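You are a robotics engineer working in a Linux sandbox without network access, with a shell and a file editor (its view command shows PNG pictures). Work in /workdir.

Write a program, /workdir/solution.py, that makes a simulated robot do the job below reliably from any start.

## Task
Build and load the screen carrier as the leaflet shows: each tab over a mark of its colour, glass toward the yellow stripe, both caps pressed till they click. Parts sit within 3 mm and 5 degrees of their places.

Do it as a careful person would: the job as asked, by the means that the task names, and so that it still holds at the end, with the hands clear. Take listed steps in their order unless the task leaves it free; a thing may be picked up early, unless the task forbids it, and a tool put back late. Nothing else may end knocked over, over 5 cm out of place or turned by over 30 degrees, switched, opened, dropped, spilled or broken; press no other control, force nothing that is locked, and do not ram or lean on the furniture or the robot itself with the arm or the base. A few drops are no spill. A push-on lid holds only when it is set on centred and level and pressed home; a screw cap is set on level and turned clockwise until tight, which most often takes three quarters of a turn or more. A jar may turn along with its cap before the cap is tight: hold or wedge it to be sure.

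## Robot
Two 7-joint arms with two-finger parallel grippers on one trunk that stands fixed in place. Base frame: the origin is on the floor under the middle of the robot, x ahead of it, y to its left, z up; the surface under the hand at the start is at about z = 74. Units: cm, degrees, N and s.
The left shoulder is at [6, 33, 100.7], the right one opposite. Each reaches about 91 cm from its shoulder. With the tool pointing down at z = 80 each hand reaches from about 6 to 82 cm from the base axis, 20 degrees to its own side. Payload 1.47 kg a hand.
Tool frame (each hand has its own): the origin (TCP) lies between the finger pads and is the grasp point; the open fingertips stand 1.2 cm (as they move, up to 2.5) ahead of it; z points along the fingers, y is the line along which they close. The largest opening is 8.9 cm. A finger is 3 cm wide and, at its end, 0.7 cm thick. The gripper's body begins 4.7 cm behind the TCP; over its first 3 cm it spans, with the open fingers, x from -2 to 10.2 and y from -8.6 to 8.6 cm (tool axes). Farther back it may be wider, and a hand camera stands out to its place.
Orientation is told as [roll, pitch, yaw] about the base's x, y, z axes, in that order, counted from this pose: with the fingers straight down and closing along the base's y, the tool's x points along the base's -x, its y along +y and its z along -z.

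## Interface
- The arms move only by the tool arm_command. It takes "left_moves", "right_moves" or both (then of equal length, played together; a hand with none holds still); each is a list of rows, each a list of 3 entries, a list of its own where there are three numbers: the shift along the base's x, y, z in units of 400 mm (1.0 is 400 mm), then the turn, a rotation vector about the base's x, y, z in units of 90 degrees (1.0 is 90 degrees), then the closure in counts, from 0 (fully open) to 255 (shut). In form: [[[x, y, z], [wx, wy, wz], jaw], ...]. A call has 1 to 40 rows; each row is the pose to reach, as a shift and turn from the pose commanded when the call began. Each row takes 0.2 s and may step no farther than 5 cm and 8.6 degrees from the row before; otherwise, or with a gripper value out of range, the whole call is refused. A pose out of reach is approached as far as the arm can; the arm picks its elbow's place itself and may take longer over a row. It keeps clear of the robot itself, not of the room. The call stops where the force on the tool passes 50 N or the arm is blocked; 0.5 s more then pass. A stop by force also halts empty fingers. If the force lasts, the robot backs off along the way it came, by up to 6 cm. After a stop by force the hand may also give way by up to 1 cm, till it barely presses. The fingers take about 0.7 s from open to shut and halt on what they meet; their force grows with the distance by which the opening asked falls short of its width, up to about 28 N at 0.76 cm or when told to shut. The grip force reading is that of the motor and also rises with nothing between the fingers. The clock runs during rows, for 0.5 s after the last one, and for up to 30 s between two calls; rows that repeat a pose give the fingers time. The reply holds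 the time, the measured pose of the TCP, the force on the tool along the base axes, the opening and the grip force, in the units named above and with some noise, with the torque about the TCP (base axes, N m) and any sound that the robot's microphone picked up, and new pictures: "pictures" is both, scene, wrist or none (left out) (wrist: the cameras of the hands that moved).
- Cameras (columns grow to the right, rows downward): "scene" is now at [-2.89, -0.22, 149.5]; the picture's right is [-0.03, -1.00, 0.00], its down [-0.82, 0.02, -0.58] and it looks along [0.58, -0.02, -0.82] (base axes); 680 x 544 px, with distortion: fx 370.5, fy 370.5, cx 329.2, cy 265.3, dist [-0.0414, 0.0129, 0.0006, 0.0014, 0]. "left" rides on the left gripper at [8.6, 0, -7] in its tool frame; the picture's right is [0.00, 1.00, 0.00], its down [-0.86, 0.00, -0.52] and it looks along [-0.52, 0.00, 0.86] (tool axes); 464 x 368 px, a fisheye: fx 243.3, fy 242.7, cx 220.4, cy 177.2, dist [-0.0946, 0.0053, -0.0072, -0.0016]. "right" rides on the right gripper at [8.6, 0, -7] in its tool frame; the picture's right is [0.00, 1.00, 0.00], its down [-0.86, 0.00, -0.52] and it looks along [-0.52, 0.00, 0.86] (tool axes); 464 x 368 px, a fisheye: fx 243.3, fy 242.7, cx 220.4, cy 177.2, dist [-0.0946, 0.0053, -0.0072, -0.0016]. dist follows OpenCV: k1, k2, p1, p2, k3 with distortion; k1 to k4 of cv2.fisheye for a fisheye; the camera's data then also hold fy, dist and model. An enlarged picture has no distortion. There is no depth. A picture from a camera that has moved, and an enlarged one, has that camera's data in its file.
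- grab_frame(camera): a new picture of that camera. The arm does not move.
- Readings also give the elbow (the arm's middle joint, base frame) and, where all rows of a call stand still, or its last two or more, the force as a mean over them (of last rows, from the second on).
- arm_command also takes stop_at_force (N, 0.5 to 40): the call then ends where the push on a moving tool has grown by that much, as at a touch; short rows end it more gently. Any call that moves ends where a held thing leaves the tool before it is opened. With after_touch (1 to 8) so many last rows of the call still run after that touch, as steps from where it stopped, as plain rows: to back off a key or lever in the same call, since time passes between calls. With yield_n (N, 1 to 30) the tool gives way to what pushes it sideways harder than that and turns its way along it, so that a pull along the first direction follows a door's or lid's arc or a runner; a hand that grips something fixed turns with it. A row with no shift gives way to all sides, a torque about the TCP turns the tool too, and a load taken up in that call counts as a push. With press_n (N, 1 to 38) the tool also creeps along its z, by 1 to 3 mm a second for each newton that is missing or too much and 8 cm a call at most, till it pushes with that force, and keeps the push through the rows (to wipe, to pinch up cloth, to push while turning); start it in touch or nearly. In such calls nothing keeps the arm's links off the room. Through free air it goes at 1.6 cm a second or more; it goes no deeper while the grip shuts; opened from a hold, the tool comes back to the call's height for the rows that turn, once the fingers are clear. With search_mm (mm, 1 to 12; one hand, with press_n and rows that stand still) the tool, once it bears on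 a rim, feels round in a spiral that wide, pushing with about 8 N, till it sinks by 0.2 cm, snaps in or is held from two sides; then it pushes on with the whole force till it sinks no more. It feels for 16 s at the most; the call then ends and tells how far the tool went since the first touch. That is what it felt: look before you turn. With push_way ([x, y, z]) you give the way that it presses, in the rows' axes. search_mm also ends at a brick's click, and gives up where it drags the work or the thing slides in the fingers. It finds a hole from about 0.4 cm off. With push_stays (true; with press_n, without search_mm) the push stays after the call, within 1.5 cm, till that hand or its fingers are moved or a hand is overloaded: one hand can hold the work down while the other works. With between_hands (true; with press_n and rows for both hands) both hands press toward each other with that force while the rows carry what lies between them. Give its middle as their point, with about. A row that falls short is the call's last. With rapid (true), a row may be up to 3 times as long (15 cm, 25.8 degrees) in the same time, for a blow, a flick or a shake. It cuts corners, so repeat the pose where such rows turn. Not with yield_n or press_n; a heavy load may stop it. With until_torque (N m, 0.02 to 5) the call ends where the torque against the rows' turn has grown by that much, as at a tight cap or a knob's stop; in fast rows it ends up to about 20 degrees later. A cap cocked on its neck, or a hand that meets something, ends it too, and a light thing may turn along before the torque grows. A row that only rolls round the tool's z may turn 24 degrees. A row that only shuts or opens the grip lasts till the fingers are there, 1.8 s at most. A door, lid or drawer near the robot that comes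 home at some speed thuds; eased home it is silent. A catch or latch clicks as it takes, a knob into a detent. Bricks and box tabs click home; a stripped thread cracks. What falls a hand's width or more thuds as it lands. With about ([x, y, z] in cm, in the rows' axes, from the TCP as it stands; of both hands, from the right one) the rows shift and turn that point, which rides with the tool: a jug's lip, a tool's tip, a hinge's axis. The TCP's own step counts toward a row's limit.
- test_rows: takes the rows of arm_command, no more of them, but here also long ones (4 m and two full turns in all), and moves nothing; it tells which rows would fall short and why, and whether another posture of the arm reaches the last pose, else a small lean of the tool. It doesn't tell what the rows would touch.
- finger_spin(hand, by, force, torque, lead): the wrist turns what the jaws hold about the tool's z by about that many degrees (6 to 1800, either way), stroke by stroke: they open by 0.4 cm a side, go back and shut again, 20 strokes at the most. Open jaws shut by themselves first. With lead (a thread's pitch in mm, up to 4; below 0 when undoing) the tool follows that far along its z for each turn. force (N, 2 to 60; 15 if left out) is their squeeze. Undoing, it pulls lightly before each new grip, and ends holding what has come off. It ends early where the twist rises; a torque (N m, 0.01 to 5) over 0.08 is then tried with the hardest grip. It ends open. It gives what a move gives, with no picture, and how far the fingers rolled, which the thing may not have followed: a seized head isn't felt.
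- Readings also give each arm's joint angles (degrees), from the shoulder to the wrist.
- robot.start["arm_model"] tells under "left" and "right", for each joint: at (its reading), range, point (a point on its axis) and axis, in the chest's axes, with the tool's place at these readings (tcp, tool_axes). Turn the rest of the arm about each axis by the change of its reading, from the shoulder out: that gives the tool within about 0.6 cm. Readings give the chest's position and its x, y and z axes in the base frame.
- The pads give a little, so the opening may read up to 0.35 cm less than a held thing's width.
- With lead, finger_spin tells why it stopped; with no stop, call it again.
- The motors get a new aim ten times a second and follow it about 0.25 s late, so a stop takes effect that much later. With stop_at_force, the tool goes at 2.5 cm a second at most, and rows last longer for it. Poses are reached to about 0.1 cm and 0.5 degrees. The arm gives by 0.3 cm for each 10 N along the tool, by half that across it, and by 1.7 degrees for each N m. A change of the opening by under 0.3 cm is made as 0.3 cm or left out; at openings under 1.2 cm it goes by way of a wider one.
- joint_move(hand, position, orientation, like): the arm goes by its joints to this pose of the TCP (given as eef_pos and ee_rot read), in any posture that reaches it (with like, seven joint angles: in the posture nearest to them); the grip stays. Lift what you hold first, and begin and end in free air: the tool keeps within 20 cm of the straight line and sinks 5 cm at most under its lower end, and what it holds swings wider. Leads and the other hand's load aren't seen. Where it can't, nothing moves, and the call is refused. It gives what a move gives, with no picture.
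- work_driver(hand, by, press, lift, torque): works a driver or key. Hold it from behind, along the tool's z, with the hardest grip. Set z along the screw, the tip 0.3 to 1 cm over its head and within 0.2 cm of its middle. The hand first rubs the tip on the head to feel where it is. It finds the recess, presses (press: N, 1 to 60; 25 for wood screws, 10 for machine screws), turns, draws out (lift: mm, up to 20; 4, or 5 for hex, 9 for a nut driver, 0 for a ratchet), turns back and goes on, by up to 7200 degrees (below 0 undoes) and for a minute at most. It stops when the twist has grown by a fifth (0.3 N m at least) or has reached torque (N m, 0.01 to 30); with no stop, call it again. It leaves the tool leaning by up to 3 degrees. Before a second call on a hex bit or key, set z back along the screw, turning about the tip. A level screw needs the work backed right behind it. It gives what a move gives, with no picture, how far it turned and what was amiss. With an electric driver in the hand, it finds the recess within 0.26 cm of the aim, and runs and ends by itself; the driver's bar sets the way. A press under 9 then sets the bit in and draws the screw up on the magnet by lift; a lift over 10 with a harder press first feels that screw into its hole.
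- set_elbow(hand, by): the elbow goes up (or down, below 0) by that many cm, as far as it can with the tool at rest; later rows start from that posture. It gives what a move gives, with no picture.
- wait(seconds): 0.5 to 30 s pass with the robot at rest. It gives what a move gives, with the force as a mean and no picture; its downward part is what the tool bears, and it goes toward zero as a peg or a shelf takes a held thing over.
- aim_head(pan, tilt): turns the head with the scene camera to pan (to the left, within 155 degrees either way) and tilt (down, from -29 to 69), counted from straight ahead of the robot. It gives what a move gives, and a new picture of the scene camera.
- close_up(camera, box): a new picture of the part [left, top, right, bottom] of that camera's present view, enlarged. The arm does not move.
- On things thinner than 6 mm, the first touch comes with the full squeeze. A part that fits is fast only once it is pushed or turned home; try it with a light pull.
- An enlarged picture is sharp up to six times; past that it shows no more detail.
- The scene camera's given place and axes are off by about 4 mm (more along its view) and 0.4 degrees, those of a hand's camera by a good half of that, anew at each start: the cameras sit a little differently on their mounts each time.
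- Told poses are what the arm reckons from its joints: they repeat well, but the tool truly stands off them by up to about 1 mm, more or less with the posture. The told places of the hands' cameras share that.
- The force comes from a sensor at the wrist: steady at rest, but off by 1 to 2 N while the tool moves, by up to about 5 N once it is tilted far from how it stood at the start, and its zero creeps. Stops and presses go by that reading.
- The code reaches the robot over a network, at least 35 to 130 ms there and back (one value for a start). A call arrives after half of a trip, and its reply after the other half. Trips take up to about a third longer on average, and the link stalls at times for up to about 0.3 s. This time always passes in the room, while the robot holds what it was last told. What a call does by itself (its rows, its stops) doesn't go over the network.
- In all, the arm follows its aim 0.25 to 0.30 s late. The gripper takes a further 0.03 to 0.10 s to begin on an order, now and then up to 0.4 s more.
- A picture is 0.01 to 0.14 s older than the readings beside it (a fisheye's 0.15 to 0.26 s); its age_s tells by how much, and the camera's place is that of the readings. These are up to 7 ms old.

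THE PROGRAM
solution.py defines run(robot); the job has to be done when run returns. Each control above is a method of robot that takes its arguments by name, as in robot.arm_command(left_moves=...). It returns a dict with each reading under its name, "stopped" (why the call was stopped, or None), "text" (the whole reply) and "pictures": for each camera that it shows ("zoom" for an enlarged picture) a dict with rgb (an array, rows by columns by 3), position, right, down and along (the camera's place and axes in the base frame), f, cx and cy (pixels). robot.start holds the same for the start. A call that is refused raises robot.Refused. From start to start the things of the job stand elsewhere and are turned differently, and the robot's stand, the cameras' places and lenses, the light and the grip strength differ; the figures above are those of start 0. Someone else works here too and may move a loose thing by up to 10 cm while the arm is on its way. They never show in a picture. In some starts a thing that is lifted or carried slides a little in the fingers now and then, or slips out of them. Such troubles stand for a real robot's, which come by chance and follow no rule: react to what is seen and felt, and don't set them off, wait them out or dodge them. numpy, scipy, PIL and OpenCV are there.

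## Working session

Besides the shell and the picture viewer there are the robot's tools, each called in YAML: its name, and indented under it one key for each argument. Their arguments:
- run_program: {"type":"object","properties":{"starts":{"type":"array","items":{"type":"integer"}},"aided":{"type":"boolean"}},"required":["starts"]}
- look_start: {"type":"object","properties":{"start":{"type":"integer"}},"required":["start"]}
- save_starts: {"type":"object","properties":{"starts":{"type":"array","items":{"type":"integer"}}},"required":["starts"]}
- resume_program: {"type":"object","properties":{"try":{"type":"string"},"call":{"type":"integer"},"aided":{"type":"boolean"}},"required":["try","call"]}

Start 0 reads:
time: 0.0
left_eef_pos: [45.22, 9.91, 104.74]
left_ee_rot: [0.0, 0.0, 0.0]
left_wrist_force: [0.0, 0.0, 0.0]
left_moment: [0.0, 0.0, 0.0]
left_opening: 8.89
left_grasp_force: 0.1
left_joint angles: [27.6, -4.8, 2.7, 109.0, 0.2, 75.7, -149.7]
left_elbow: [8.4, 31.51, 130.29]
right_eef_pos: [49.51, -37.68, 101.46]
right_ee_rot: [0.0, 0.0, 0.0]
right_wrist_force: [0.0, 0.0, 0.0]
right_moment: [0.0, 0.0, 0.0]
right_opening: 8.89
right_grasp_force: 0.1
right_joint angles: [-70.4, -15.6, 58.1, 117.0, 13.9, 71.8, 162.4]
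right_elbow: [8.41, -26.6, 129.69]
chest position: [-0.01, 0.0, 100.69]
chest axes: [[1.0, 0.0, 0.0], [0.0, 1.0, 0.0], [0.0, 0.0, 1.0]]
head pan, tilt: [-1.7, 54.7]
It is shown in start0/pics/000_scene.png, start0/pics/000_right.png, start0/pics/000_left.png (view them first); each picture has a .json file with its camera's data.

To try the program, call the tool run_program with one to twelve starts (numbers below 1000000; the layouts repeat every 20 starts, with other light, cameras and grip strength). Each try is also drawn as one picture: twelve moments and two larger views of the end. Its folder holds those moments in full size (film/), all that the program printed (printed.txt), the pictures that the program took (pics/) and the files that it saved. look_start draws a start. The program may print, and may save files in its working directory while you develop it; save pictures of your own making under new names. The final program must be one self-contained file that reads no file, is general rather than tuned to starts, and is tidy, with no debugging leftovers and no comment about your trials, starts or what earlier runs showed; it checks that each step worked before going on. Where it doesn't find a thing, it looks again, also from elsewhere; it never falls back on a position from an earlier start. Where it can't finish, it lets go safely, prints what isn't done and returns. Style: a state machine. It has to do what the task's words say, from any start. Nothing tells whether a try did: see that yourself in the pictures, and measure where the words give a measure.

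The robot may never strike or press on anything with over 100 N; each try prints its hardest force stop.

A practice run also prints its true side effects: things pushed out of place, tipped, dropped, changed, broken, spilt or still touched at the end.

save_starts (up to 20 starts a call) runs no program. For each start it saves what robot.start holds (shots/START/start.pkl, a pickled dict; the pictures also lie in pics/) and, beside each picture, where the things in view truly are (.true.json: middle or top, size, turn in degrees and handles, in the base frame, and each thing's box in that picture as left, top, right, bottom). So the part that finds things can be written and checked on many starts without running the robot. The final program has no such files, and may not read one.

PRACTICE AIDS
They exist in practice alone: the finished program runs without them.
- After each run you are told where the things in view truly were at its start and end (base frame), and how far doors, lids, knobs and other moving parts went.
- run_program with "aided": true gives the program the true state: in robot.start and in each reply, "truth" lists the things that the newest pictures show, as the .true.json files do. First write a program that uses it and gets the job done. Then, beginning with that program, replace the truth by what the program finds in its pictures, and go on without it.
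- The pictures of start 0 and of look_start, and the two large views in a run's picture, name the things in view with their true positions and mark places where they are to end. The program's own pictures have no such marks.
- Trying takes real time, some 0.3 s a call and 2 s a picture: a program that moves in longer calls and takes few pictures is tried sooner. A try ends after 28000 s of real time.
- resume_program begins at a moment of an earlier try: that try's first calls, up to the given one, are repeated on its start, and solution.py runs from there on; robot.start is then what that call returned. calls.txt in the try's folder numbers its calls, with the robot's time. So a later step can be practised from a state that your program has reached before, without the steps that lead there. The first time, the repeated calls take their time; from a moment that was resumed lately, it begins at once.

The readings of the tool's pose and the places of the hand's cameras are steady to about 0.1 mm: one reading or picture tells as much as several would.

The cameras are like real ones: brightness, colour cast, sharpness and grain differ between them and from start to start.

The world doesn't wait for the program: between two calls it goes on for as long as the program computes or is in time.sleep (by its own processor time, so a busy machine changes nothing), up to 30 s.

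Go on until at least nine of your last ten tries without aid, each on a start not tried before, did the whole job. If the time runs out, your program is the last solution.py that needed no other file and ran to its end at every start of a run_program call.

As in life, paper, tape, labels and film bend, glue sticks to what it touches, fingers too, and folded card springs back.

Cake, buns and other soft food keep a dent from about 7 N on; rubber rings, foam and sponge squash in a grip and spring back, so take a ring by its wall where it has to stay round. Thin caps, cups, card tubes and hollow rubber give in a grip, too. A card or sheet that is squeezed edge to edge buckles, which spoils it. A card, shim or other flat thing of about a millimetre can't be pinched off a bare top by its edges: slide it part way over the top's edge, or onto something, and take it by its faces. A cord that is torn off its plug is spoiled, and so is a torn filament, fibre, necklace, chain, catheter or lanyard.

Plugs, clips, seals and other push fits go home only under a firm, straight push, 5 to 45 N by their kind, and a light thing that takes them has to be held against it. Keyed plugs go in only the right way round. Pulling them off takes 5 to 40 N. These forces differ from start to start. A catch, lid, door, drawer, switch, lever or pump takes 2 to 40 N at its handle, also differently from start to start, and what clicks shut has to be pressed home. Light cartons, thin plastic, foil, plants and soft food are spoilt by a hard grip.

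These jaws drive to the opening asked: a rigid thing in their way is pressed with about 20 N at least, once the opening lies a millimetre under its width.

```bash
cd /workdir; ls -laR . | head -50; cat start0/pics/*.json; nproc; python -V
```

```text
.:
total 16
drwxr-xr-x  4 agent agent 4096 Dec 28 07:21 .
drwxr-xr-x 22 root  root  4096 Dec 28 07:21 ..
drwxr-xr-x  2 agent agent 4096 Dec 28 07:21 pics
drwxr-xr-x  3 agent agent 4096 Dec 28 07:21 start0

./pics:
total 8
drwxr-xr-x 2 agent agent 4096 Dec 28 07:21 .
drwxr-xr-x 4 agent agent 4096 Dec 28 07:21 ..

./start0:
total 12
drwxr-xr-x 3 agent agent 4096 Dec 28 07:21 .
drwxr-xr-x 4 agent agent 4096 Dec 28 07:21 ..
drwxr-xr-x 2 agent agent 4096 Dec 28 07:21 pics

./start0/pics:
total 1012
drwxr-xr-x 2 agent agent   4096 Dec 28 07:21 .
drwxr-xr-x 3 agent agent   4096 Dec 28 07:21 ..
-rw-r--r-- 1 agent agent    271 Jan  1  1970 000_left.json
-rw-r--r-- 1 agent agent 253574 Jan  1  1970 000_left.png
-rw-r--r-- 1 agent agent    268 Jan  1  1970 000_right.json
-rw-r--r-- 1 agent agent 234115 Jan  1  1970 000_right.png
-rw-r--r-- 1 agent agent    272 Jan  1  1970 000_scene.json
-rw-r--r-- 1 agent agent 523360 Jan  1  1970 000_scene.png
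{"position": [36.61, 9.93, 111.78], "right": [-0.0023, 1.0, -0.0011], "down": [0.8552, 0.0026, 0.5184], "along": [0.5184, 0.0003, -0.8552], "f": 243.3, "cx": 220.4, "cy": 177.2, "fy": 242.7, "dist": [-0.0946, 0.0053, -0.0072, -0.0016], "model": "fisheye", "age_s": 0.208}{"position": [40.87, -37.65, 108.48], "right": [-0.001, 1.0, 0.0], "down": [0.8553, 0.0008, 0.5183], "along": [0.5183, 0.0005, -0.8553], "f": 243.3, "cx": 220.4, "cy": 177.2, "fy": 242.7, "dist": [-0.0946, 0.0053, -0.0072, -0.0016], "model": "fisheye", "age_s": 0.162}{"position": [-2.89, -0.22, 149.5], "right": [-0.03, -0.9995, 0.0], "down": [-0.8157, 0.0245, -0.5779], "along": [0.5777, -0.0174, -0.8161], "f": 370.5, "cx": 329.2, "cy": 265.3, "fy": 370.5, "dist": [-0.0414, 0.0129, 0.0006, 0.0014, 0], "model": "radial", "age_s": 0.113}2
Python 3.13.15
```

View /workdir/start0/pics/000_scene.png

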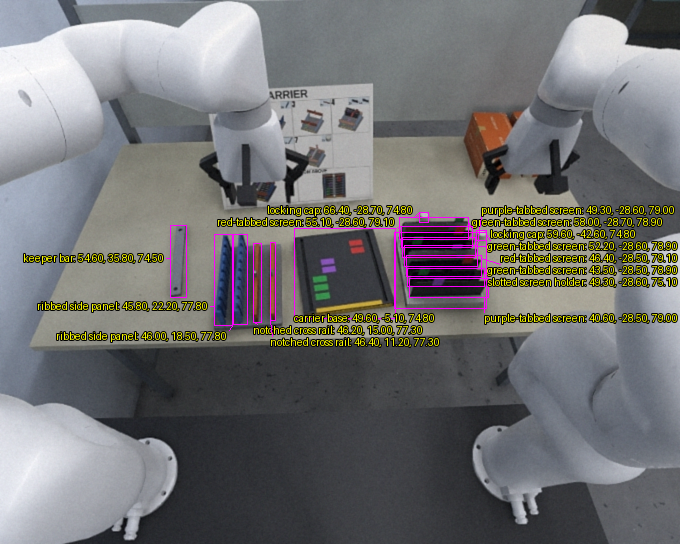

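View /workdir/start0/pics/000_right.png

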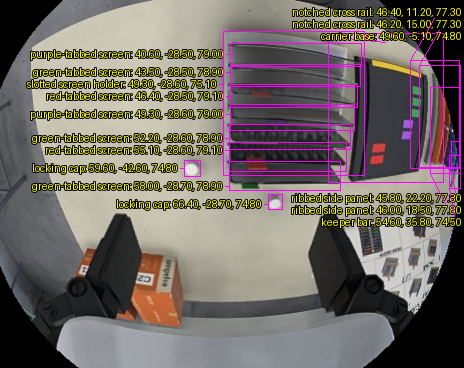

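View /workdir/start0/pics/000_left.png

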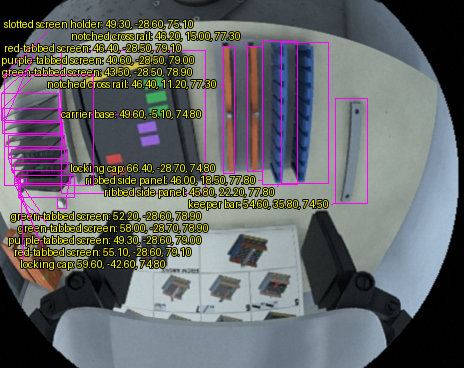

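save_starts:
  starts: [0,1,2,3,4,5,6,7,8,9,10,11,12,13,14,15,16,17,18,19]

```text
shots/0: start.pkl, pics/000_scene.true.json, pics/000_right.true.json, pics/000_left.true.json
shots/1: start.pkl, pics/000_scene.true.json, pics/000_right.true.json, pics/000_left.true.json
shots/2: start.pkl, pics/000_scene.true.json, pics/000_right.true.json, pics/000_left.true.json
shots/3: start.pkl, pics/000_scene.true.json, pics/000_right.true.json, pics/000_left.true.json
shots/4: start.pkl, pics/000_scene.true.json, pics/000_right.true.json, pics/000_left.true.json
shots/5: start.pkl, pics/000_scene.true.json, pics/000_right.true.json, pics/000_left.true.json
shots/6: start.pkl, pics/000_scene.true.json, pics/000_right.true.json, pics/000_left.true.json
shots/7: start.pkl, pics/000_scene.true.json, pics/000_right.true.json, pics/000_left.true.json
shots/8: start.pkl, pics/000_scene.true.json, pics/000_right.true.json, pics/000_left.true.json
shots/9: start.pkl, pics/000_scene.true.json, pics/000_right.true.json, pics/000_left.true.json
shots/10: start.pkl, pics/000_scene.true.json, pics/000_right.true.json, pics/000_left.true.json
shots/11: start.pkl, pics/000_scene.true.json, pics/000_right.true.json, pics/000_left.true.json
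shots/12: start.pkl, pics/000_scene.true.json, pics/000_right.true.json, pics/000_left.true.json
shots/13: start.pkl, pics/000_scene.true.json, pics/000_right.true.json, pics/000_left.true.json
shots/14: start.pkl, pics/000_scene.true.json, pics/000_right.true.json, pics/000_left.true.json
shots/15: start.pkl, pics/000_scene.true.json, pics/000_right.true.json, pics/000_left.true.json
shots/16: start.pkl, pics/000_scene.true.json, pics/000_right.true.json, pics/000_left.true.json
shots/17: start.pkl, pics/000_scene.true.json, pics/000_right.true.json, pics/000_left.true.json
shots/18: start.pkl, pics/000_scene.true.json, pics/000_right.true.json, pics/000_left.true.json
shots/19: start.pkl, pics/000_scene.true.json, pics/000_right.true.json, pics/000_left.true.json
```

look_start:
  start: 1

```text
time: 0.0
left_eef_pos: [50.17, 8.73, 102.24]
left_ee_rot: [0.0, 0.0, 0.1]
left_wrist_force: [0.0, 0.0, 0.0]
left_moment: [0.0, 0.0, 0.0]
left_opening: 8.88
left_grasp_force: 0.1
left_joint angles: [6.0, 5.5, 24.0, 101.8, -2.3, 73.2, -149.4]
left_elbow: [13.31, 30.1, 129.41]
right_eef_pos: [43.72, -35.05, 101.78]
right_ee_rot: [0.0, 0.0, 0.1]
right_wrist_force: [0.0, 0.0, 0.0]
right_moment: [0.0, 0.0, 0.0]
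right_opening: 8.88
right_grasp_force: 0.1
right_joint angles: [66.2, -38.6, -54.0, 126.2, -30.8, 80.5, -155.3]
right_elbow: [3.49, -49.2, 125.5]
chest position: [0.01, 0.01, 100.7]
chest axes: [[1.0, 0.0004, 0.0], [-0.0004, 1.0, 0.0], [0.0, 0.0, 1.0]]
head pan, tilt: [-4.5, 52.9]
pictures: runs/002_start1/pics/000_scene.png, runs/002_start1/pics/000_right.png, runs/002_start1/pics/000_left.png
```

```bash
cd /workdir; ls -R shots/0 runs; cat shots/0/pics/000_scene.true.json; python -c "
import pickle
s=pickle.load(open('shots/0/start.pkl','rb'))
for k,v in s.items():
    if k=='pictures':
        for c,p in v.items(): print(c,{a:(b if a!='rgb' else b.shape) for a,b in p.items()})
    else: print(k,':',v)
"; pip list 2>/dev/null; free -g
```

```text
runs:
002_start1

runs/002_start1:
pics

runs/002_start1/pics:
000_left.json
000_left.png
000_right.json
000_right.png
000_scene.json
000_scene.png

shots/0:
pics
start.pkl

shots/0/pics:
000_left.json
000_left.png
000_left.true.json
000_right.json
000_right.png
000_right.true.json
000_scene.json
000_scene.png
000_scene.true.json
{"time_s": 0.0, "things": [{"name": "carrier base", "centre": [49.6, -5.1, 74.8], "size": [21.0, 22.8, 1.6], "yaw": -83.0, "tilt": 0, "foot_top_z": [74.0, 75.6], "box": [294, 228, 395, 318]}, {"name": "ribbed side panel", "centre": [45.8, 22.2, 77.8], "size": [1.1, 21.2, 6.6], "yaw": -87.0, "tilt": 1, "foot_top_z": [74.5, 81.1], "box": [214, 234, 232, 325]}, {"name": "notched cross rail", "centre": [46.2, 15.0, 77.3], "size": [20.0, 0.8, 5.6], "yaw": 3.0, "tilt": 0, "foot_top_z": [74.5, 80.0], "box": [253, 243, 261, 322]}, {"name": "ribbed side panel", "centre": [46.0, 18.5, 77.8], "size": [1.1, 21.2, 6.6], "yaw": -87.0, "tilt": 1, "foot_top_z": [74.5, 81.1], "box": [233, 234, 247, 324]}, {"name":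 "notched cross rail", "centre": [46.4, 11.2, 77.3], "size": [20.0, 0.8, 5.6], "yaw": 3.0, "tilt": 0, "foot_top_z": [74.5, 80.0], "box": [270, 242, 275, 320]}, {"name": "keeper bar", "centre": [54.6, 35.8, 74.5], "size": [2.4, 22.0, 1.0], "yaw": 98.0, "tilt": 0, "foot_top_z": [74.0, 75.0], "box": [170, 225, 186, 297]}, {"name": "green-tabbed screen", "centre": [52.2, -28.6, 78.9], "size": [16.4, 0.3, 8.7], "yaw": -91.0, "tilt": 0, "foot_top_z": [74.6, 83.3], "box": [402, 237, 475, 257]}, {"name": "green-tabbed screen", "centre": [43.5, -28.5, 78.9], "size": [16.4, 0.3, 8.7], "yaw": -91.0, "tilt": 0, "foot_top_z": [74.6, 83.3], "box": [407, 268, 484, 286]}, {"name": "green-tabbed screen", "centre": [58.0, -28.7, 78.9], "size": [16.4, 0.3, 8.7], "yaw": 89.0, "tilt": 0, "foot_top_z": [74.6, 83.3], "box": [399, 217, 468, 239]}, {"name": "purple-tabbed screen", "centre": [40.6, -28.5, 79.0], "size": [16.4, 0.3, 8.9], "yaw": -91.0, "tilt": 0, "foot_top_z": [74.6, 83.5], "box": [409, 278, 488, 297]}, {"name": "purple-tabbed screen", "centre": [49.3, -28.6, 79.0], "size": [16.4, 0.3, 8.9], "yaw": 89.0, "tilt": 0, "foot_top_z": [74.6, 83.5], "box": [404, 245, 477, 266]}, {"name": "red-tabbed screen", "centre": [46.4, -28.5, 79.1], "size": [16.4, 0.3, 9.1], "yaw": -91.0, "tilt": 0, "foot_top_z": [74.6, 83.7], "box": [406, 255, 481, 276]}, {"name": "red-tabbed screen", "centre": [55.1, -28.6, 79.1], "size": [16.4, 0.3, 9.1], "yaw": -91.0, "tilt": 0, "foot_top_z": [74.6, 83.7], "box": [401, 226, 472, 247]}, {"name": "locking cap", "centre": [59.6, -42.6, 74.8], "size": [2.2, 2.2, 1.7], "yaw": -136.0, "tilt": 0, "foot_top_z": [74.0, 75.7], "box": [476, 230, 486, 240]}, {"name": "locking cap", "centre": [66.4, -28.7, 74.8], "size": [2.2, 2.2, 1.7], "yaw": 134.0, "tilt": 0, "foot_top_z":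 [74.0, 75.7], "box": [419, 212, 428, 222]}, {"name": "slotted screen holder", "centre": [49.3, -28.6, 75.1], "size": [18.0, 21.5, 2.2], "yaw": -91.0, "tilt": 0, "foot_top_z": [74.0, 76.2], "box": [394, 232, 486, 308]}]}stopped : None
text : time: 0.0
left_eef_pos: [45.22, 9.91, 104.74]
left_ee_rot: [0.0, 0.0, 0.0]
left_wrist_force: [0.0, 0.0, 0.0]
left_moment: [0.0, 0.0, 0.0]
left_opening: 8.89
left_grasp_force: 0.1
left_joint angles: [27.6, -4.8, 2.7, 109.0, 0.2, 75.7, -149.7]
left_elbow: [8.4, 31.51, 130.29]
right_eef_pos: [49.51, -37.68, 101.46]
right_ee_rot: [0.0, 0.0, 0.0]
right_wrist_force: [0.0, 0.0, 0.0]
right_moment: [0.0, 0.0, 0.0]
right_opening: 8.89
right_grasp_force: 0.1
right_joint angles: [-70.4, -15.6, 58.1, 117.0, 13.9, 71.8, 162.4]
right_elbow: [8.41, -26.6, 129.69]
chest position: [-0.01, 0.0, 100.69]
chest axes: [[1.0, 0.0, 0.0], [0.0, 1.0, 0.0], [0.0, 0.0, 1.0]]
head pan, tilt: [-1.7, 54.7]
time : 0.0
left_eef_pos : [45.22, 9.91, 104.74]
left_ee_rot : [0.0, 0.0, 0.0]
left_wrist_force : [0.0, 0.0, 0.0]
left_moment : [0.0, 0.0, 0.0]
left_opening : 8.89
left_grasp_force : 0.1
left_joint angles : [27.6, -4.8, 2.7, 109.0, 0.2, 75.7, -149.7]
left_elbow : [8.4, 31.51, 130.29]
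right_eef_pos : [49.51, -37.68, 101.46]
right_ee_rot : [0.0, 0.0, 0.0]
right_wrist_force : [0.0, 0.0, 0.0]
right_moment : [0.0, 0.0, 0.0]
right_opening : 8.89
right_grasp_force : 0.1
right_joint angles : [-70.4, -15.6, 58.1, 117.0, 13.9, 71.8, 162.4]
right_elbow : [8.41, -26.6, 129.69]
chest position : [-0.01, 0.0, 100.69]
chest axes : [[1.0, 0.0, 0.0], [0.0, 1.0, 0.0], [0.0, 0.0, 1.0]]
head pan, tilt : [-1.7, 54.7]
scene {'position': array([ -2.89,  -0.22, 149.5 ]), 'right': array([-0.03  , -0.9995,  0.    ]), 'down': array([-0.8157,  0.0245, -0.5779]), 'along': array([ 0.5777, -0.0174, -0.8161]), 'f': 370.5, 'cx': 329.2, 'cy': 265.3, 'fy': 370.5, 'dist': array([-0.0414,  0.0129,  0.0006,  0.0014,  0.    ]), 'model': 'radial', 'age_s': 0.113, 'rgb': (544, 680, 3)}
right {'position': array([ 40.87, -37.65, 108.48]), 'right': array([-0.001,  1.   ,  0.   ]), 'down': array([8.553e-01, 8.000e-04, 5.183e-01]), 'along': array([ 5.183e-01,  5.000e-04, -8.553e-01]), 'f': 243.3, 'cx': 220.4, 'cy': 177.2, 'fy': 242.7, 'dist': array([-0.0946,  0.0053, -0.0072, -0.0016]), 'model': 'fisheye', 'age_s': 0.162, 'rgb': (368, 464, 3)}
left {'position': array([ 36.61,   9.93, 111.78]), 'right': array([-0.0023,  1.    , -0.0011]), 'down': array([0.8552, 0.0026, 0.5184]), 'along': array([ 5.184e-01,  3.000e-04, -8.552e-01]), 'f': 243.3, 'cx': 220.4, 'cy': 177.2, 'fy': 242.7, 'dist': array([-0.0946,  0.0053, -0.0072, -0.0016]), 'model': 'fisheye', 'age_s': 0.208, 'rgb': (368, 464, 3)}
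arm_model : {'left': {'at': [27.62, -4.77, 2.74, 109.04, 0.24, 75.67, -149.7], 'range': [[-175.0, 175.0], [-116.0, 118.0], [-175.0, 175.0], [-3.0, 181.0], [-175.0, 175.0], [-95.0, 178.0], [-175.0, 175.0]], 'point': [[6.0, 33.0, 0.0], [6.0, 33.0, 0.0], [3.84, 34.13, 29.2], [8.36, 31.48, 29.63], [38.65, 13.75, 28.7], [38.65, 13.75, 28.7], [45.22, 9.91, 19.01]], 'axis': [[0.0, 0.0, -1.0], [0.4636, 0.8861, 0.0], [0.0736, -0.0385, -0.9965], [0.5052, 0.863, 0.004], [-0.8369, 0.4888, 0.2466], [0.5043, 0.8635, -0.0001], [-0.0008, 0.0006, 1.0]], 'slides': [False, False, False, False, False, False, False], 'tcp': [45.23, 9.91, 4.03], 'tool_axes': [[-1.0, -0.0003, -0.0008], [-0.0003, 1.0, -0.0006], [0.0008, -0.0006, -1.0]]}, 'right': {'at': [-70.35, -15.6, 58.12, 117.04, 13.92, 71.84, 162.42], 'range': [[-175.0, 175.0], [-116.0, 118.0], [-175.0, 175.0], [-3.0, 181.0], [-175.0, 175.0], [-95.0, 178.0], [-175.0, 175.0]], 'point': [[6.0, -33.0, 0.0], [6.0, -33.0, 0.0], [3.35, -25.58, 28.22], [8.45, -26.6, 28.97], [42.27, -35.38, 25.45], [42.27, -35.38, 25.45], [49.51, -37.68, 15.75]], 'axis': [[0.0, 0.0, 1.0], [0.9418, 0.3362, 0.0], [-0.0904, 0.2532, 0.9632], [0.2224, 0.9478, -0.2283], [0.9057, -0.2876, -0.3114], [0.3027, 0.9531, 0.0003], [0.0003, 0.0002, -1.0]], 'slides': [False, False, False, False, False, False, False], 'tcp': [49.52, -37.68, 0.77], 'tool_axes': [[-1.0, 0.0007, -0.0003], [0.0007, 1.0, 0.0002], [0.0003, 0.0002, -1.0]]}}
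               total        used        free      shared  buff/cache   available
Mem:               3           0           3           0           0           3
Swap:              0           0           0
```

View /workdir/runs/002_start1/pics/000_scene.png

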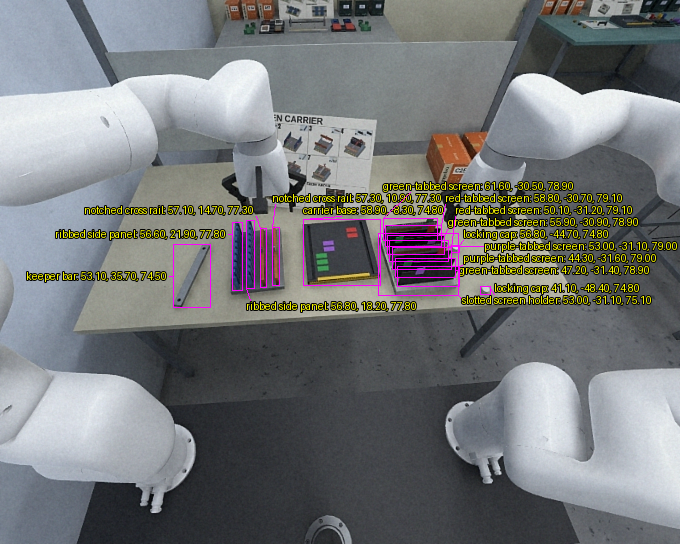

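```bash
cd /workdir; mkdir -p dev view; cat > dev/montage.py <<'E'
import pickle, numpy as np, json
from PIL import Image, ImageDraw
for g in range(2):
    ims=[]
    W=Image.new('RGB',(3*660,4*400))
    for i in range(10):
        n=g*10+i
        s=pickle.load(open(f'shots/{n}/start.pkl','rb'))
        im=Image.fromarray(s['pictures']['scene']['rgb']).crop((100,70,600,373)).resize((660,400),Image.LANCZOS)
        ImageDraw.Draw(im).text((5,5),str(n),fill=(255,0,0))
        W.paste(im,((i%3)*660,(i//3)*400))
    W.save(f'view/mont{g}.png')
for n in range(20):
    t=json.load(open(f'shots/{n}/pics/000_scene.true.json'))['things']
    s=pickle.load(open(f'shots/{n}/start.pkl','rb'))
    print(n, s['left_eef_pos'], s['right_eef_pos'], s['head pan, tilt'], s['chest position'])
    for x in t: print('   ',x['name'],x['centre'],x['size'],x['yaw'],x['tilt'],x['foot_top_z'])
E
python dev/montage.py > view/truth.txt; head -70 view/truth.txt
```

```text
0 [45.22, 9.91, 104.74] [49.51, -37.68, 101.46] [-1.7, 54.7] [-0.01, 0.0, 100.69]
    carrier base [49.6, -5.1, 74.8] [21.0, 22.8, 1.6] -83.0 0 [74.0, 75.6]
    ribbed side panel [45.8, 22.2, 77.8] [1.1, 21.2, 6.6] -87.0 1 [74.5, 81.1]
    notched cross rail [46.2, 15.0, 77.3] [20.0, 0.8, 5.6] 3.0 0 [74.5, 80.0]
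    ribbed side panel [46.0, 18.5, 77.8] [1.1, 21.2, 6.6] -87.0 1 [74.5, 81.1]
    notched cross rail [46.4, 11.2, 77.3] [20.0, 0.8, 5.6] 3.0 0 [74.5, 80.0]
    keeper bar [54.6, 35.8, 74.5] [2.4, 22.0, 1.0] 98.0 0 [74.0, 75.0]
    green-tabbed screen [52.2, -28.6, 78.9] [16.4, 0.3, 8.7] -91.0 0 [74.6, 83.3]
    green-tabbed screen [43.5, -28.5, 78.9] [16.4, 0.3, 8.7] -91.0 0 [74.6, 83.3]
    green-tabbed screen [58.0, -28.7, 78.9] [16.4, 0.3, 8.7] 89.0 0 [74.6, 83.3]
    purple-tabbed screen [40.6, -28.5, 79.0] [16.4, 0.3, 8.9] -91.0 0 [74.6, 83.5]
    purple-tabbed screen [49.3, -28.6, 79.0] [16.4, 0.3, 8.9] 89.0 0 [74.6, 83.5]
    red-tabbed screen [46.4, -28.5, 79.1] [16.4, 0.3, 9.1] -91.0 0 [74.6, 83.7]
    red-tabbed screen [55.1, -28.6, 79.1] [16.4, 0.3, 9.1] -91.0 0 [74.6, 83.7]
    locking cap [59.6, -42.6, 74.8] [2.2, 2.2, 1.7] -136.0 0 [74.0, 75.7]
    locking cap [66.4, -28.7, 74.8] [2.2, 2.2, 1.7] 134.0 0 [74.0, 75.7]
    slotted screen holder [49.3, -28.6, 75.1] [18.0, 21.5, 2.2] -91.0 0 [74.0, 76.2]
1 [50.17, 8.73, 102.24] [43.72, -35.05, 101.78] [-4.5, 52.9] [0.01, 0.01, 100.7]
    carrier base [58.9, -8.3, 74.8] [21.0, 22.8, 1.6] -88.0 0 [74.0, 75.6]
    ribbed side panel [56.6, 21.9, 77.8] [1.1, 21.2, 6.6] -86.0 1 [74.5, 81.1]
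    notched cross rail [57.1, 14.7, 77.3] [20.0, 0.8, 5.6] 4.0 0 [74.5, 80.0]
    ribbed side panel [56.8, 18.2, 77.8] [1.1, 21.2, 6.6] -86.0 1 [74.5, 81.1]
    notched cross rail [57.3, 10.9, 77.3] [20.0, 0.8, 5.6] 4.0 0 [74.5, 80.0]
    keeper bar [53.1, 35.7, 74.5] [2.4, 22.0, 1.0] -102.0 0 [74.0, 75.0]
    green-tabbed screen [55.9, -30.9, 78.9] [16.4, 0.3, 8.7] -87.0 0 [74.6, 83.3]
    green-tabbed screen [47.2, -31.4, 78.9] [16.4, 0.3, 8.7] -87.0 0 [74.6, 83.3]
    green-tabbed screen [61.6, -30.5, 78.9] [16.4, 0.3, 8.7] 93.0 0 [74.6, 83.3]
    purple-tabbed screen [44.3, -31.6, 79.0] [16.4, 0.3, 8.9] -87.0 0 [74.6, 83.5]
    purple-tabbed screen [53.0, -31.1, 79.0] [16.4, 0.3, 8.9] 93.0 0 [74.6, 83.5]
    red-tabbed screen [50.1, -31.2, 79.1] [16.4, 0.3, 9.1] -87.0 0 [74.6, 83.7]
    red-tabbed screen [58.8, -30.7, 79.1] [16.4, 0.3, 9.1] -87.0 0 [74.6, 83.7]
    locking cap [41.1, -48.4, 74.8] [2.2, 2.2, 1.7] 167.0 0 [74.0, 75.7]
    locking cap [56.8, -44.7, 74.8] [2.2, 2.2, 1.7] -163.0 0 [74.0, 75.7]
    slotted screen holder [53.0, -31.1, 75.1] [18.0, 21.5, 2.2] -87.0 0 [74.0, 76.2]
2 [49.28, 20.59, 97.95] [43.26, -16.33, 104.5] [-1.8, 41.6] [0.02, -0.0, 100.72]
    carrier base [58.1, 4.1, 74.8] [21.0, 22.8, 1.6] 91.0 0 [74.0, 75.6]
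    ribbed side panel [64.3, 36.2, 77.8] [1.1, 21.2, 6.6] -92.0 1 [74.5, 81.1]
    notched cross rail [64.1, 29.0, 77.3] [20.0, 0.8, 5.6] -2.0 0 [74.5, 80.0]
    ribbed side panel [64.2, 32.4, 77.8] [1.1, 21.2, 6.6] -92.0 1 [74.5, 81.1]
    notched cross rail [64.0, 25.2, 77.3] [20.0, 0.8, 5.6] -2.0 0 [74.5, 80.0]
    keeper bar [74.9, 54.3, 74.5] [2.4, 22.0, 1.0] -49.0 0 [74.0, 75.0]
    green-tabbed screen [62.7, -18.0, 78.9] [16.4, 0.3, 8.7] -91.0 0 [74.6, 83.3]
    green-tabbed screen [54.0, -17.8, 78.9] [16.4, 0.3, 8.7] -91.0 0 [74.6, 83.3]
    green-tabbed screen [68.5, -18.2, 78.9] [16.4, 0.3, 8.7] 89.0 0 [74.6, 83.3]
    purple-tabbed screen [51.1, -17.8, 79.0] [16.4, 0.3, 8.9] -91.0 0 [74.6, 83.5]
    purple-tabbed screen [59.8, -18.0, 79.0] [16.4, 0.3, 8.9] 89.0 0 [74.6, 83.5]
    red-tabbed screen [56.9, -17.9, 79.1] [16.4, 0.3, 9.1] -91.0 0 [74.6, 83.7]
    red-tabbed screen [65.6, -18.1, 79.1] [16.4, 0.3, 9.1] -91.0 0 [74.6, 83.7]
    locking cap [48.0, -32.6, 74.8] [2.2, 2.2, 1.7] -67.0 0 [74.0, 75.7]
    locking cap [77.2, -17.8, 74.8] [2.2, 2.2, 1.7] 41.0 0 [74.0, 75.7]
    slotted panel holder [64.2, 30.9, 74.7] [15.0, 22.6, 1.5] -92.0 0 [74.0, 75.5]
3 [38.88, 4.57, 104.78] [40.31, -33.11, 106.99] [-4.9, 50.4] [-0.02, 0.0, 100.71]
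    carrier base [58.3, -10.0, 74.8] [21.0, 22.8, 1.6] -90.0 0 [74.0, 75.6]
    ribbed side panel [57.7, 16.5, 77.8] [1.1, 21.2, 6.6] -95.0 1 [74.5, 81.1]
    notched cross rail [57.1, 9.2, 77.3] [20.0, 0.8, 5.6] -5.0 0 [74.5, 80.0]
    ribbed side panel [57.4, 12.7, 77.8] [1.1, 21.2, 6.6] -95.0 1 [74.5, 81.1]
    notched cross rail [56.8, 5.4, 77.3] [20.0, 0.8, 5.6] -5.0 0 [74.5, 80.0]
    keeper bar [69.8, 27.5, 74.5] [2.4, 22.0, 1.0] 110.0 0 [74.0, 75.0]
    green-tabbed screen [63.3, -31.3, 78.9] [16.4, 0.3, 8.7] -89.0 0 [74.6, 83.3]
    green-tabbed screen [54.6, -31.4, 78.9] [16.4, 0.3, 8.7] -89.0 0 [74.6, 83.3]
    green-tabbed screen [69.1, -31.2, 78.9] [16.4, 0.3, 8.7] 91.0 0 [74.6, 83.3]
    purple-tabbed screen [51.7, -31.4, 79.0] [16.4, 0.3, 8.9] -89.0 0 [74.6, 83.5]
    purple-tabbed screen [60.4, -31.3, 79.0] [16.4, 0.3, 8.9] 91.0 0 [74.6, 83.5]
    red-tabbed screen [57.5, -31.4, 79.1] [16.4, 0.3, 9.1] -89.0 0 [74.6, 83.7]
    red-tabbed screen [66.2, -31.2, 79.1] [16.4, 0.3, 9.1] -89.0 0 [74.6, 83.7]
    locking cap [73.0, -44.5, 74.8] [2.2, 2.2, 1.7] -30.0 0 [74.0, 75.7]
    locking cap [44.6, -40.3, 74.8] [2.2, 2.2, 1.7] 100.0 0 [74.0, 75.7]
    slotted panel holder [57.2, 11.1, 74.7] [15.0, 22.6, 1.5] -95.0 0 [74.0, 75.5]
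4 [45.17, 10.07, 100.95] [41.74, -32.99, 108.88] [-1.0, 52.5] [0.0, 0.01, 100.7]
    carrier base [56.5, -5.2, 74.8] [21.0, 22.8, 1.6] -75.0 0 [74.0, 75.6]
```

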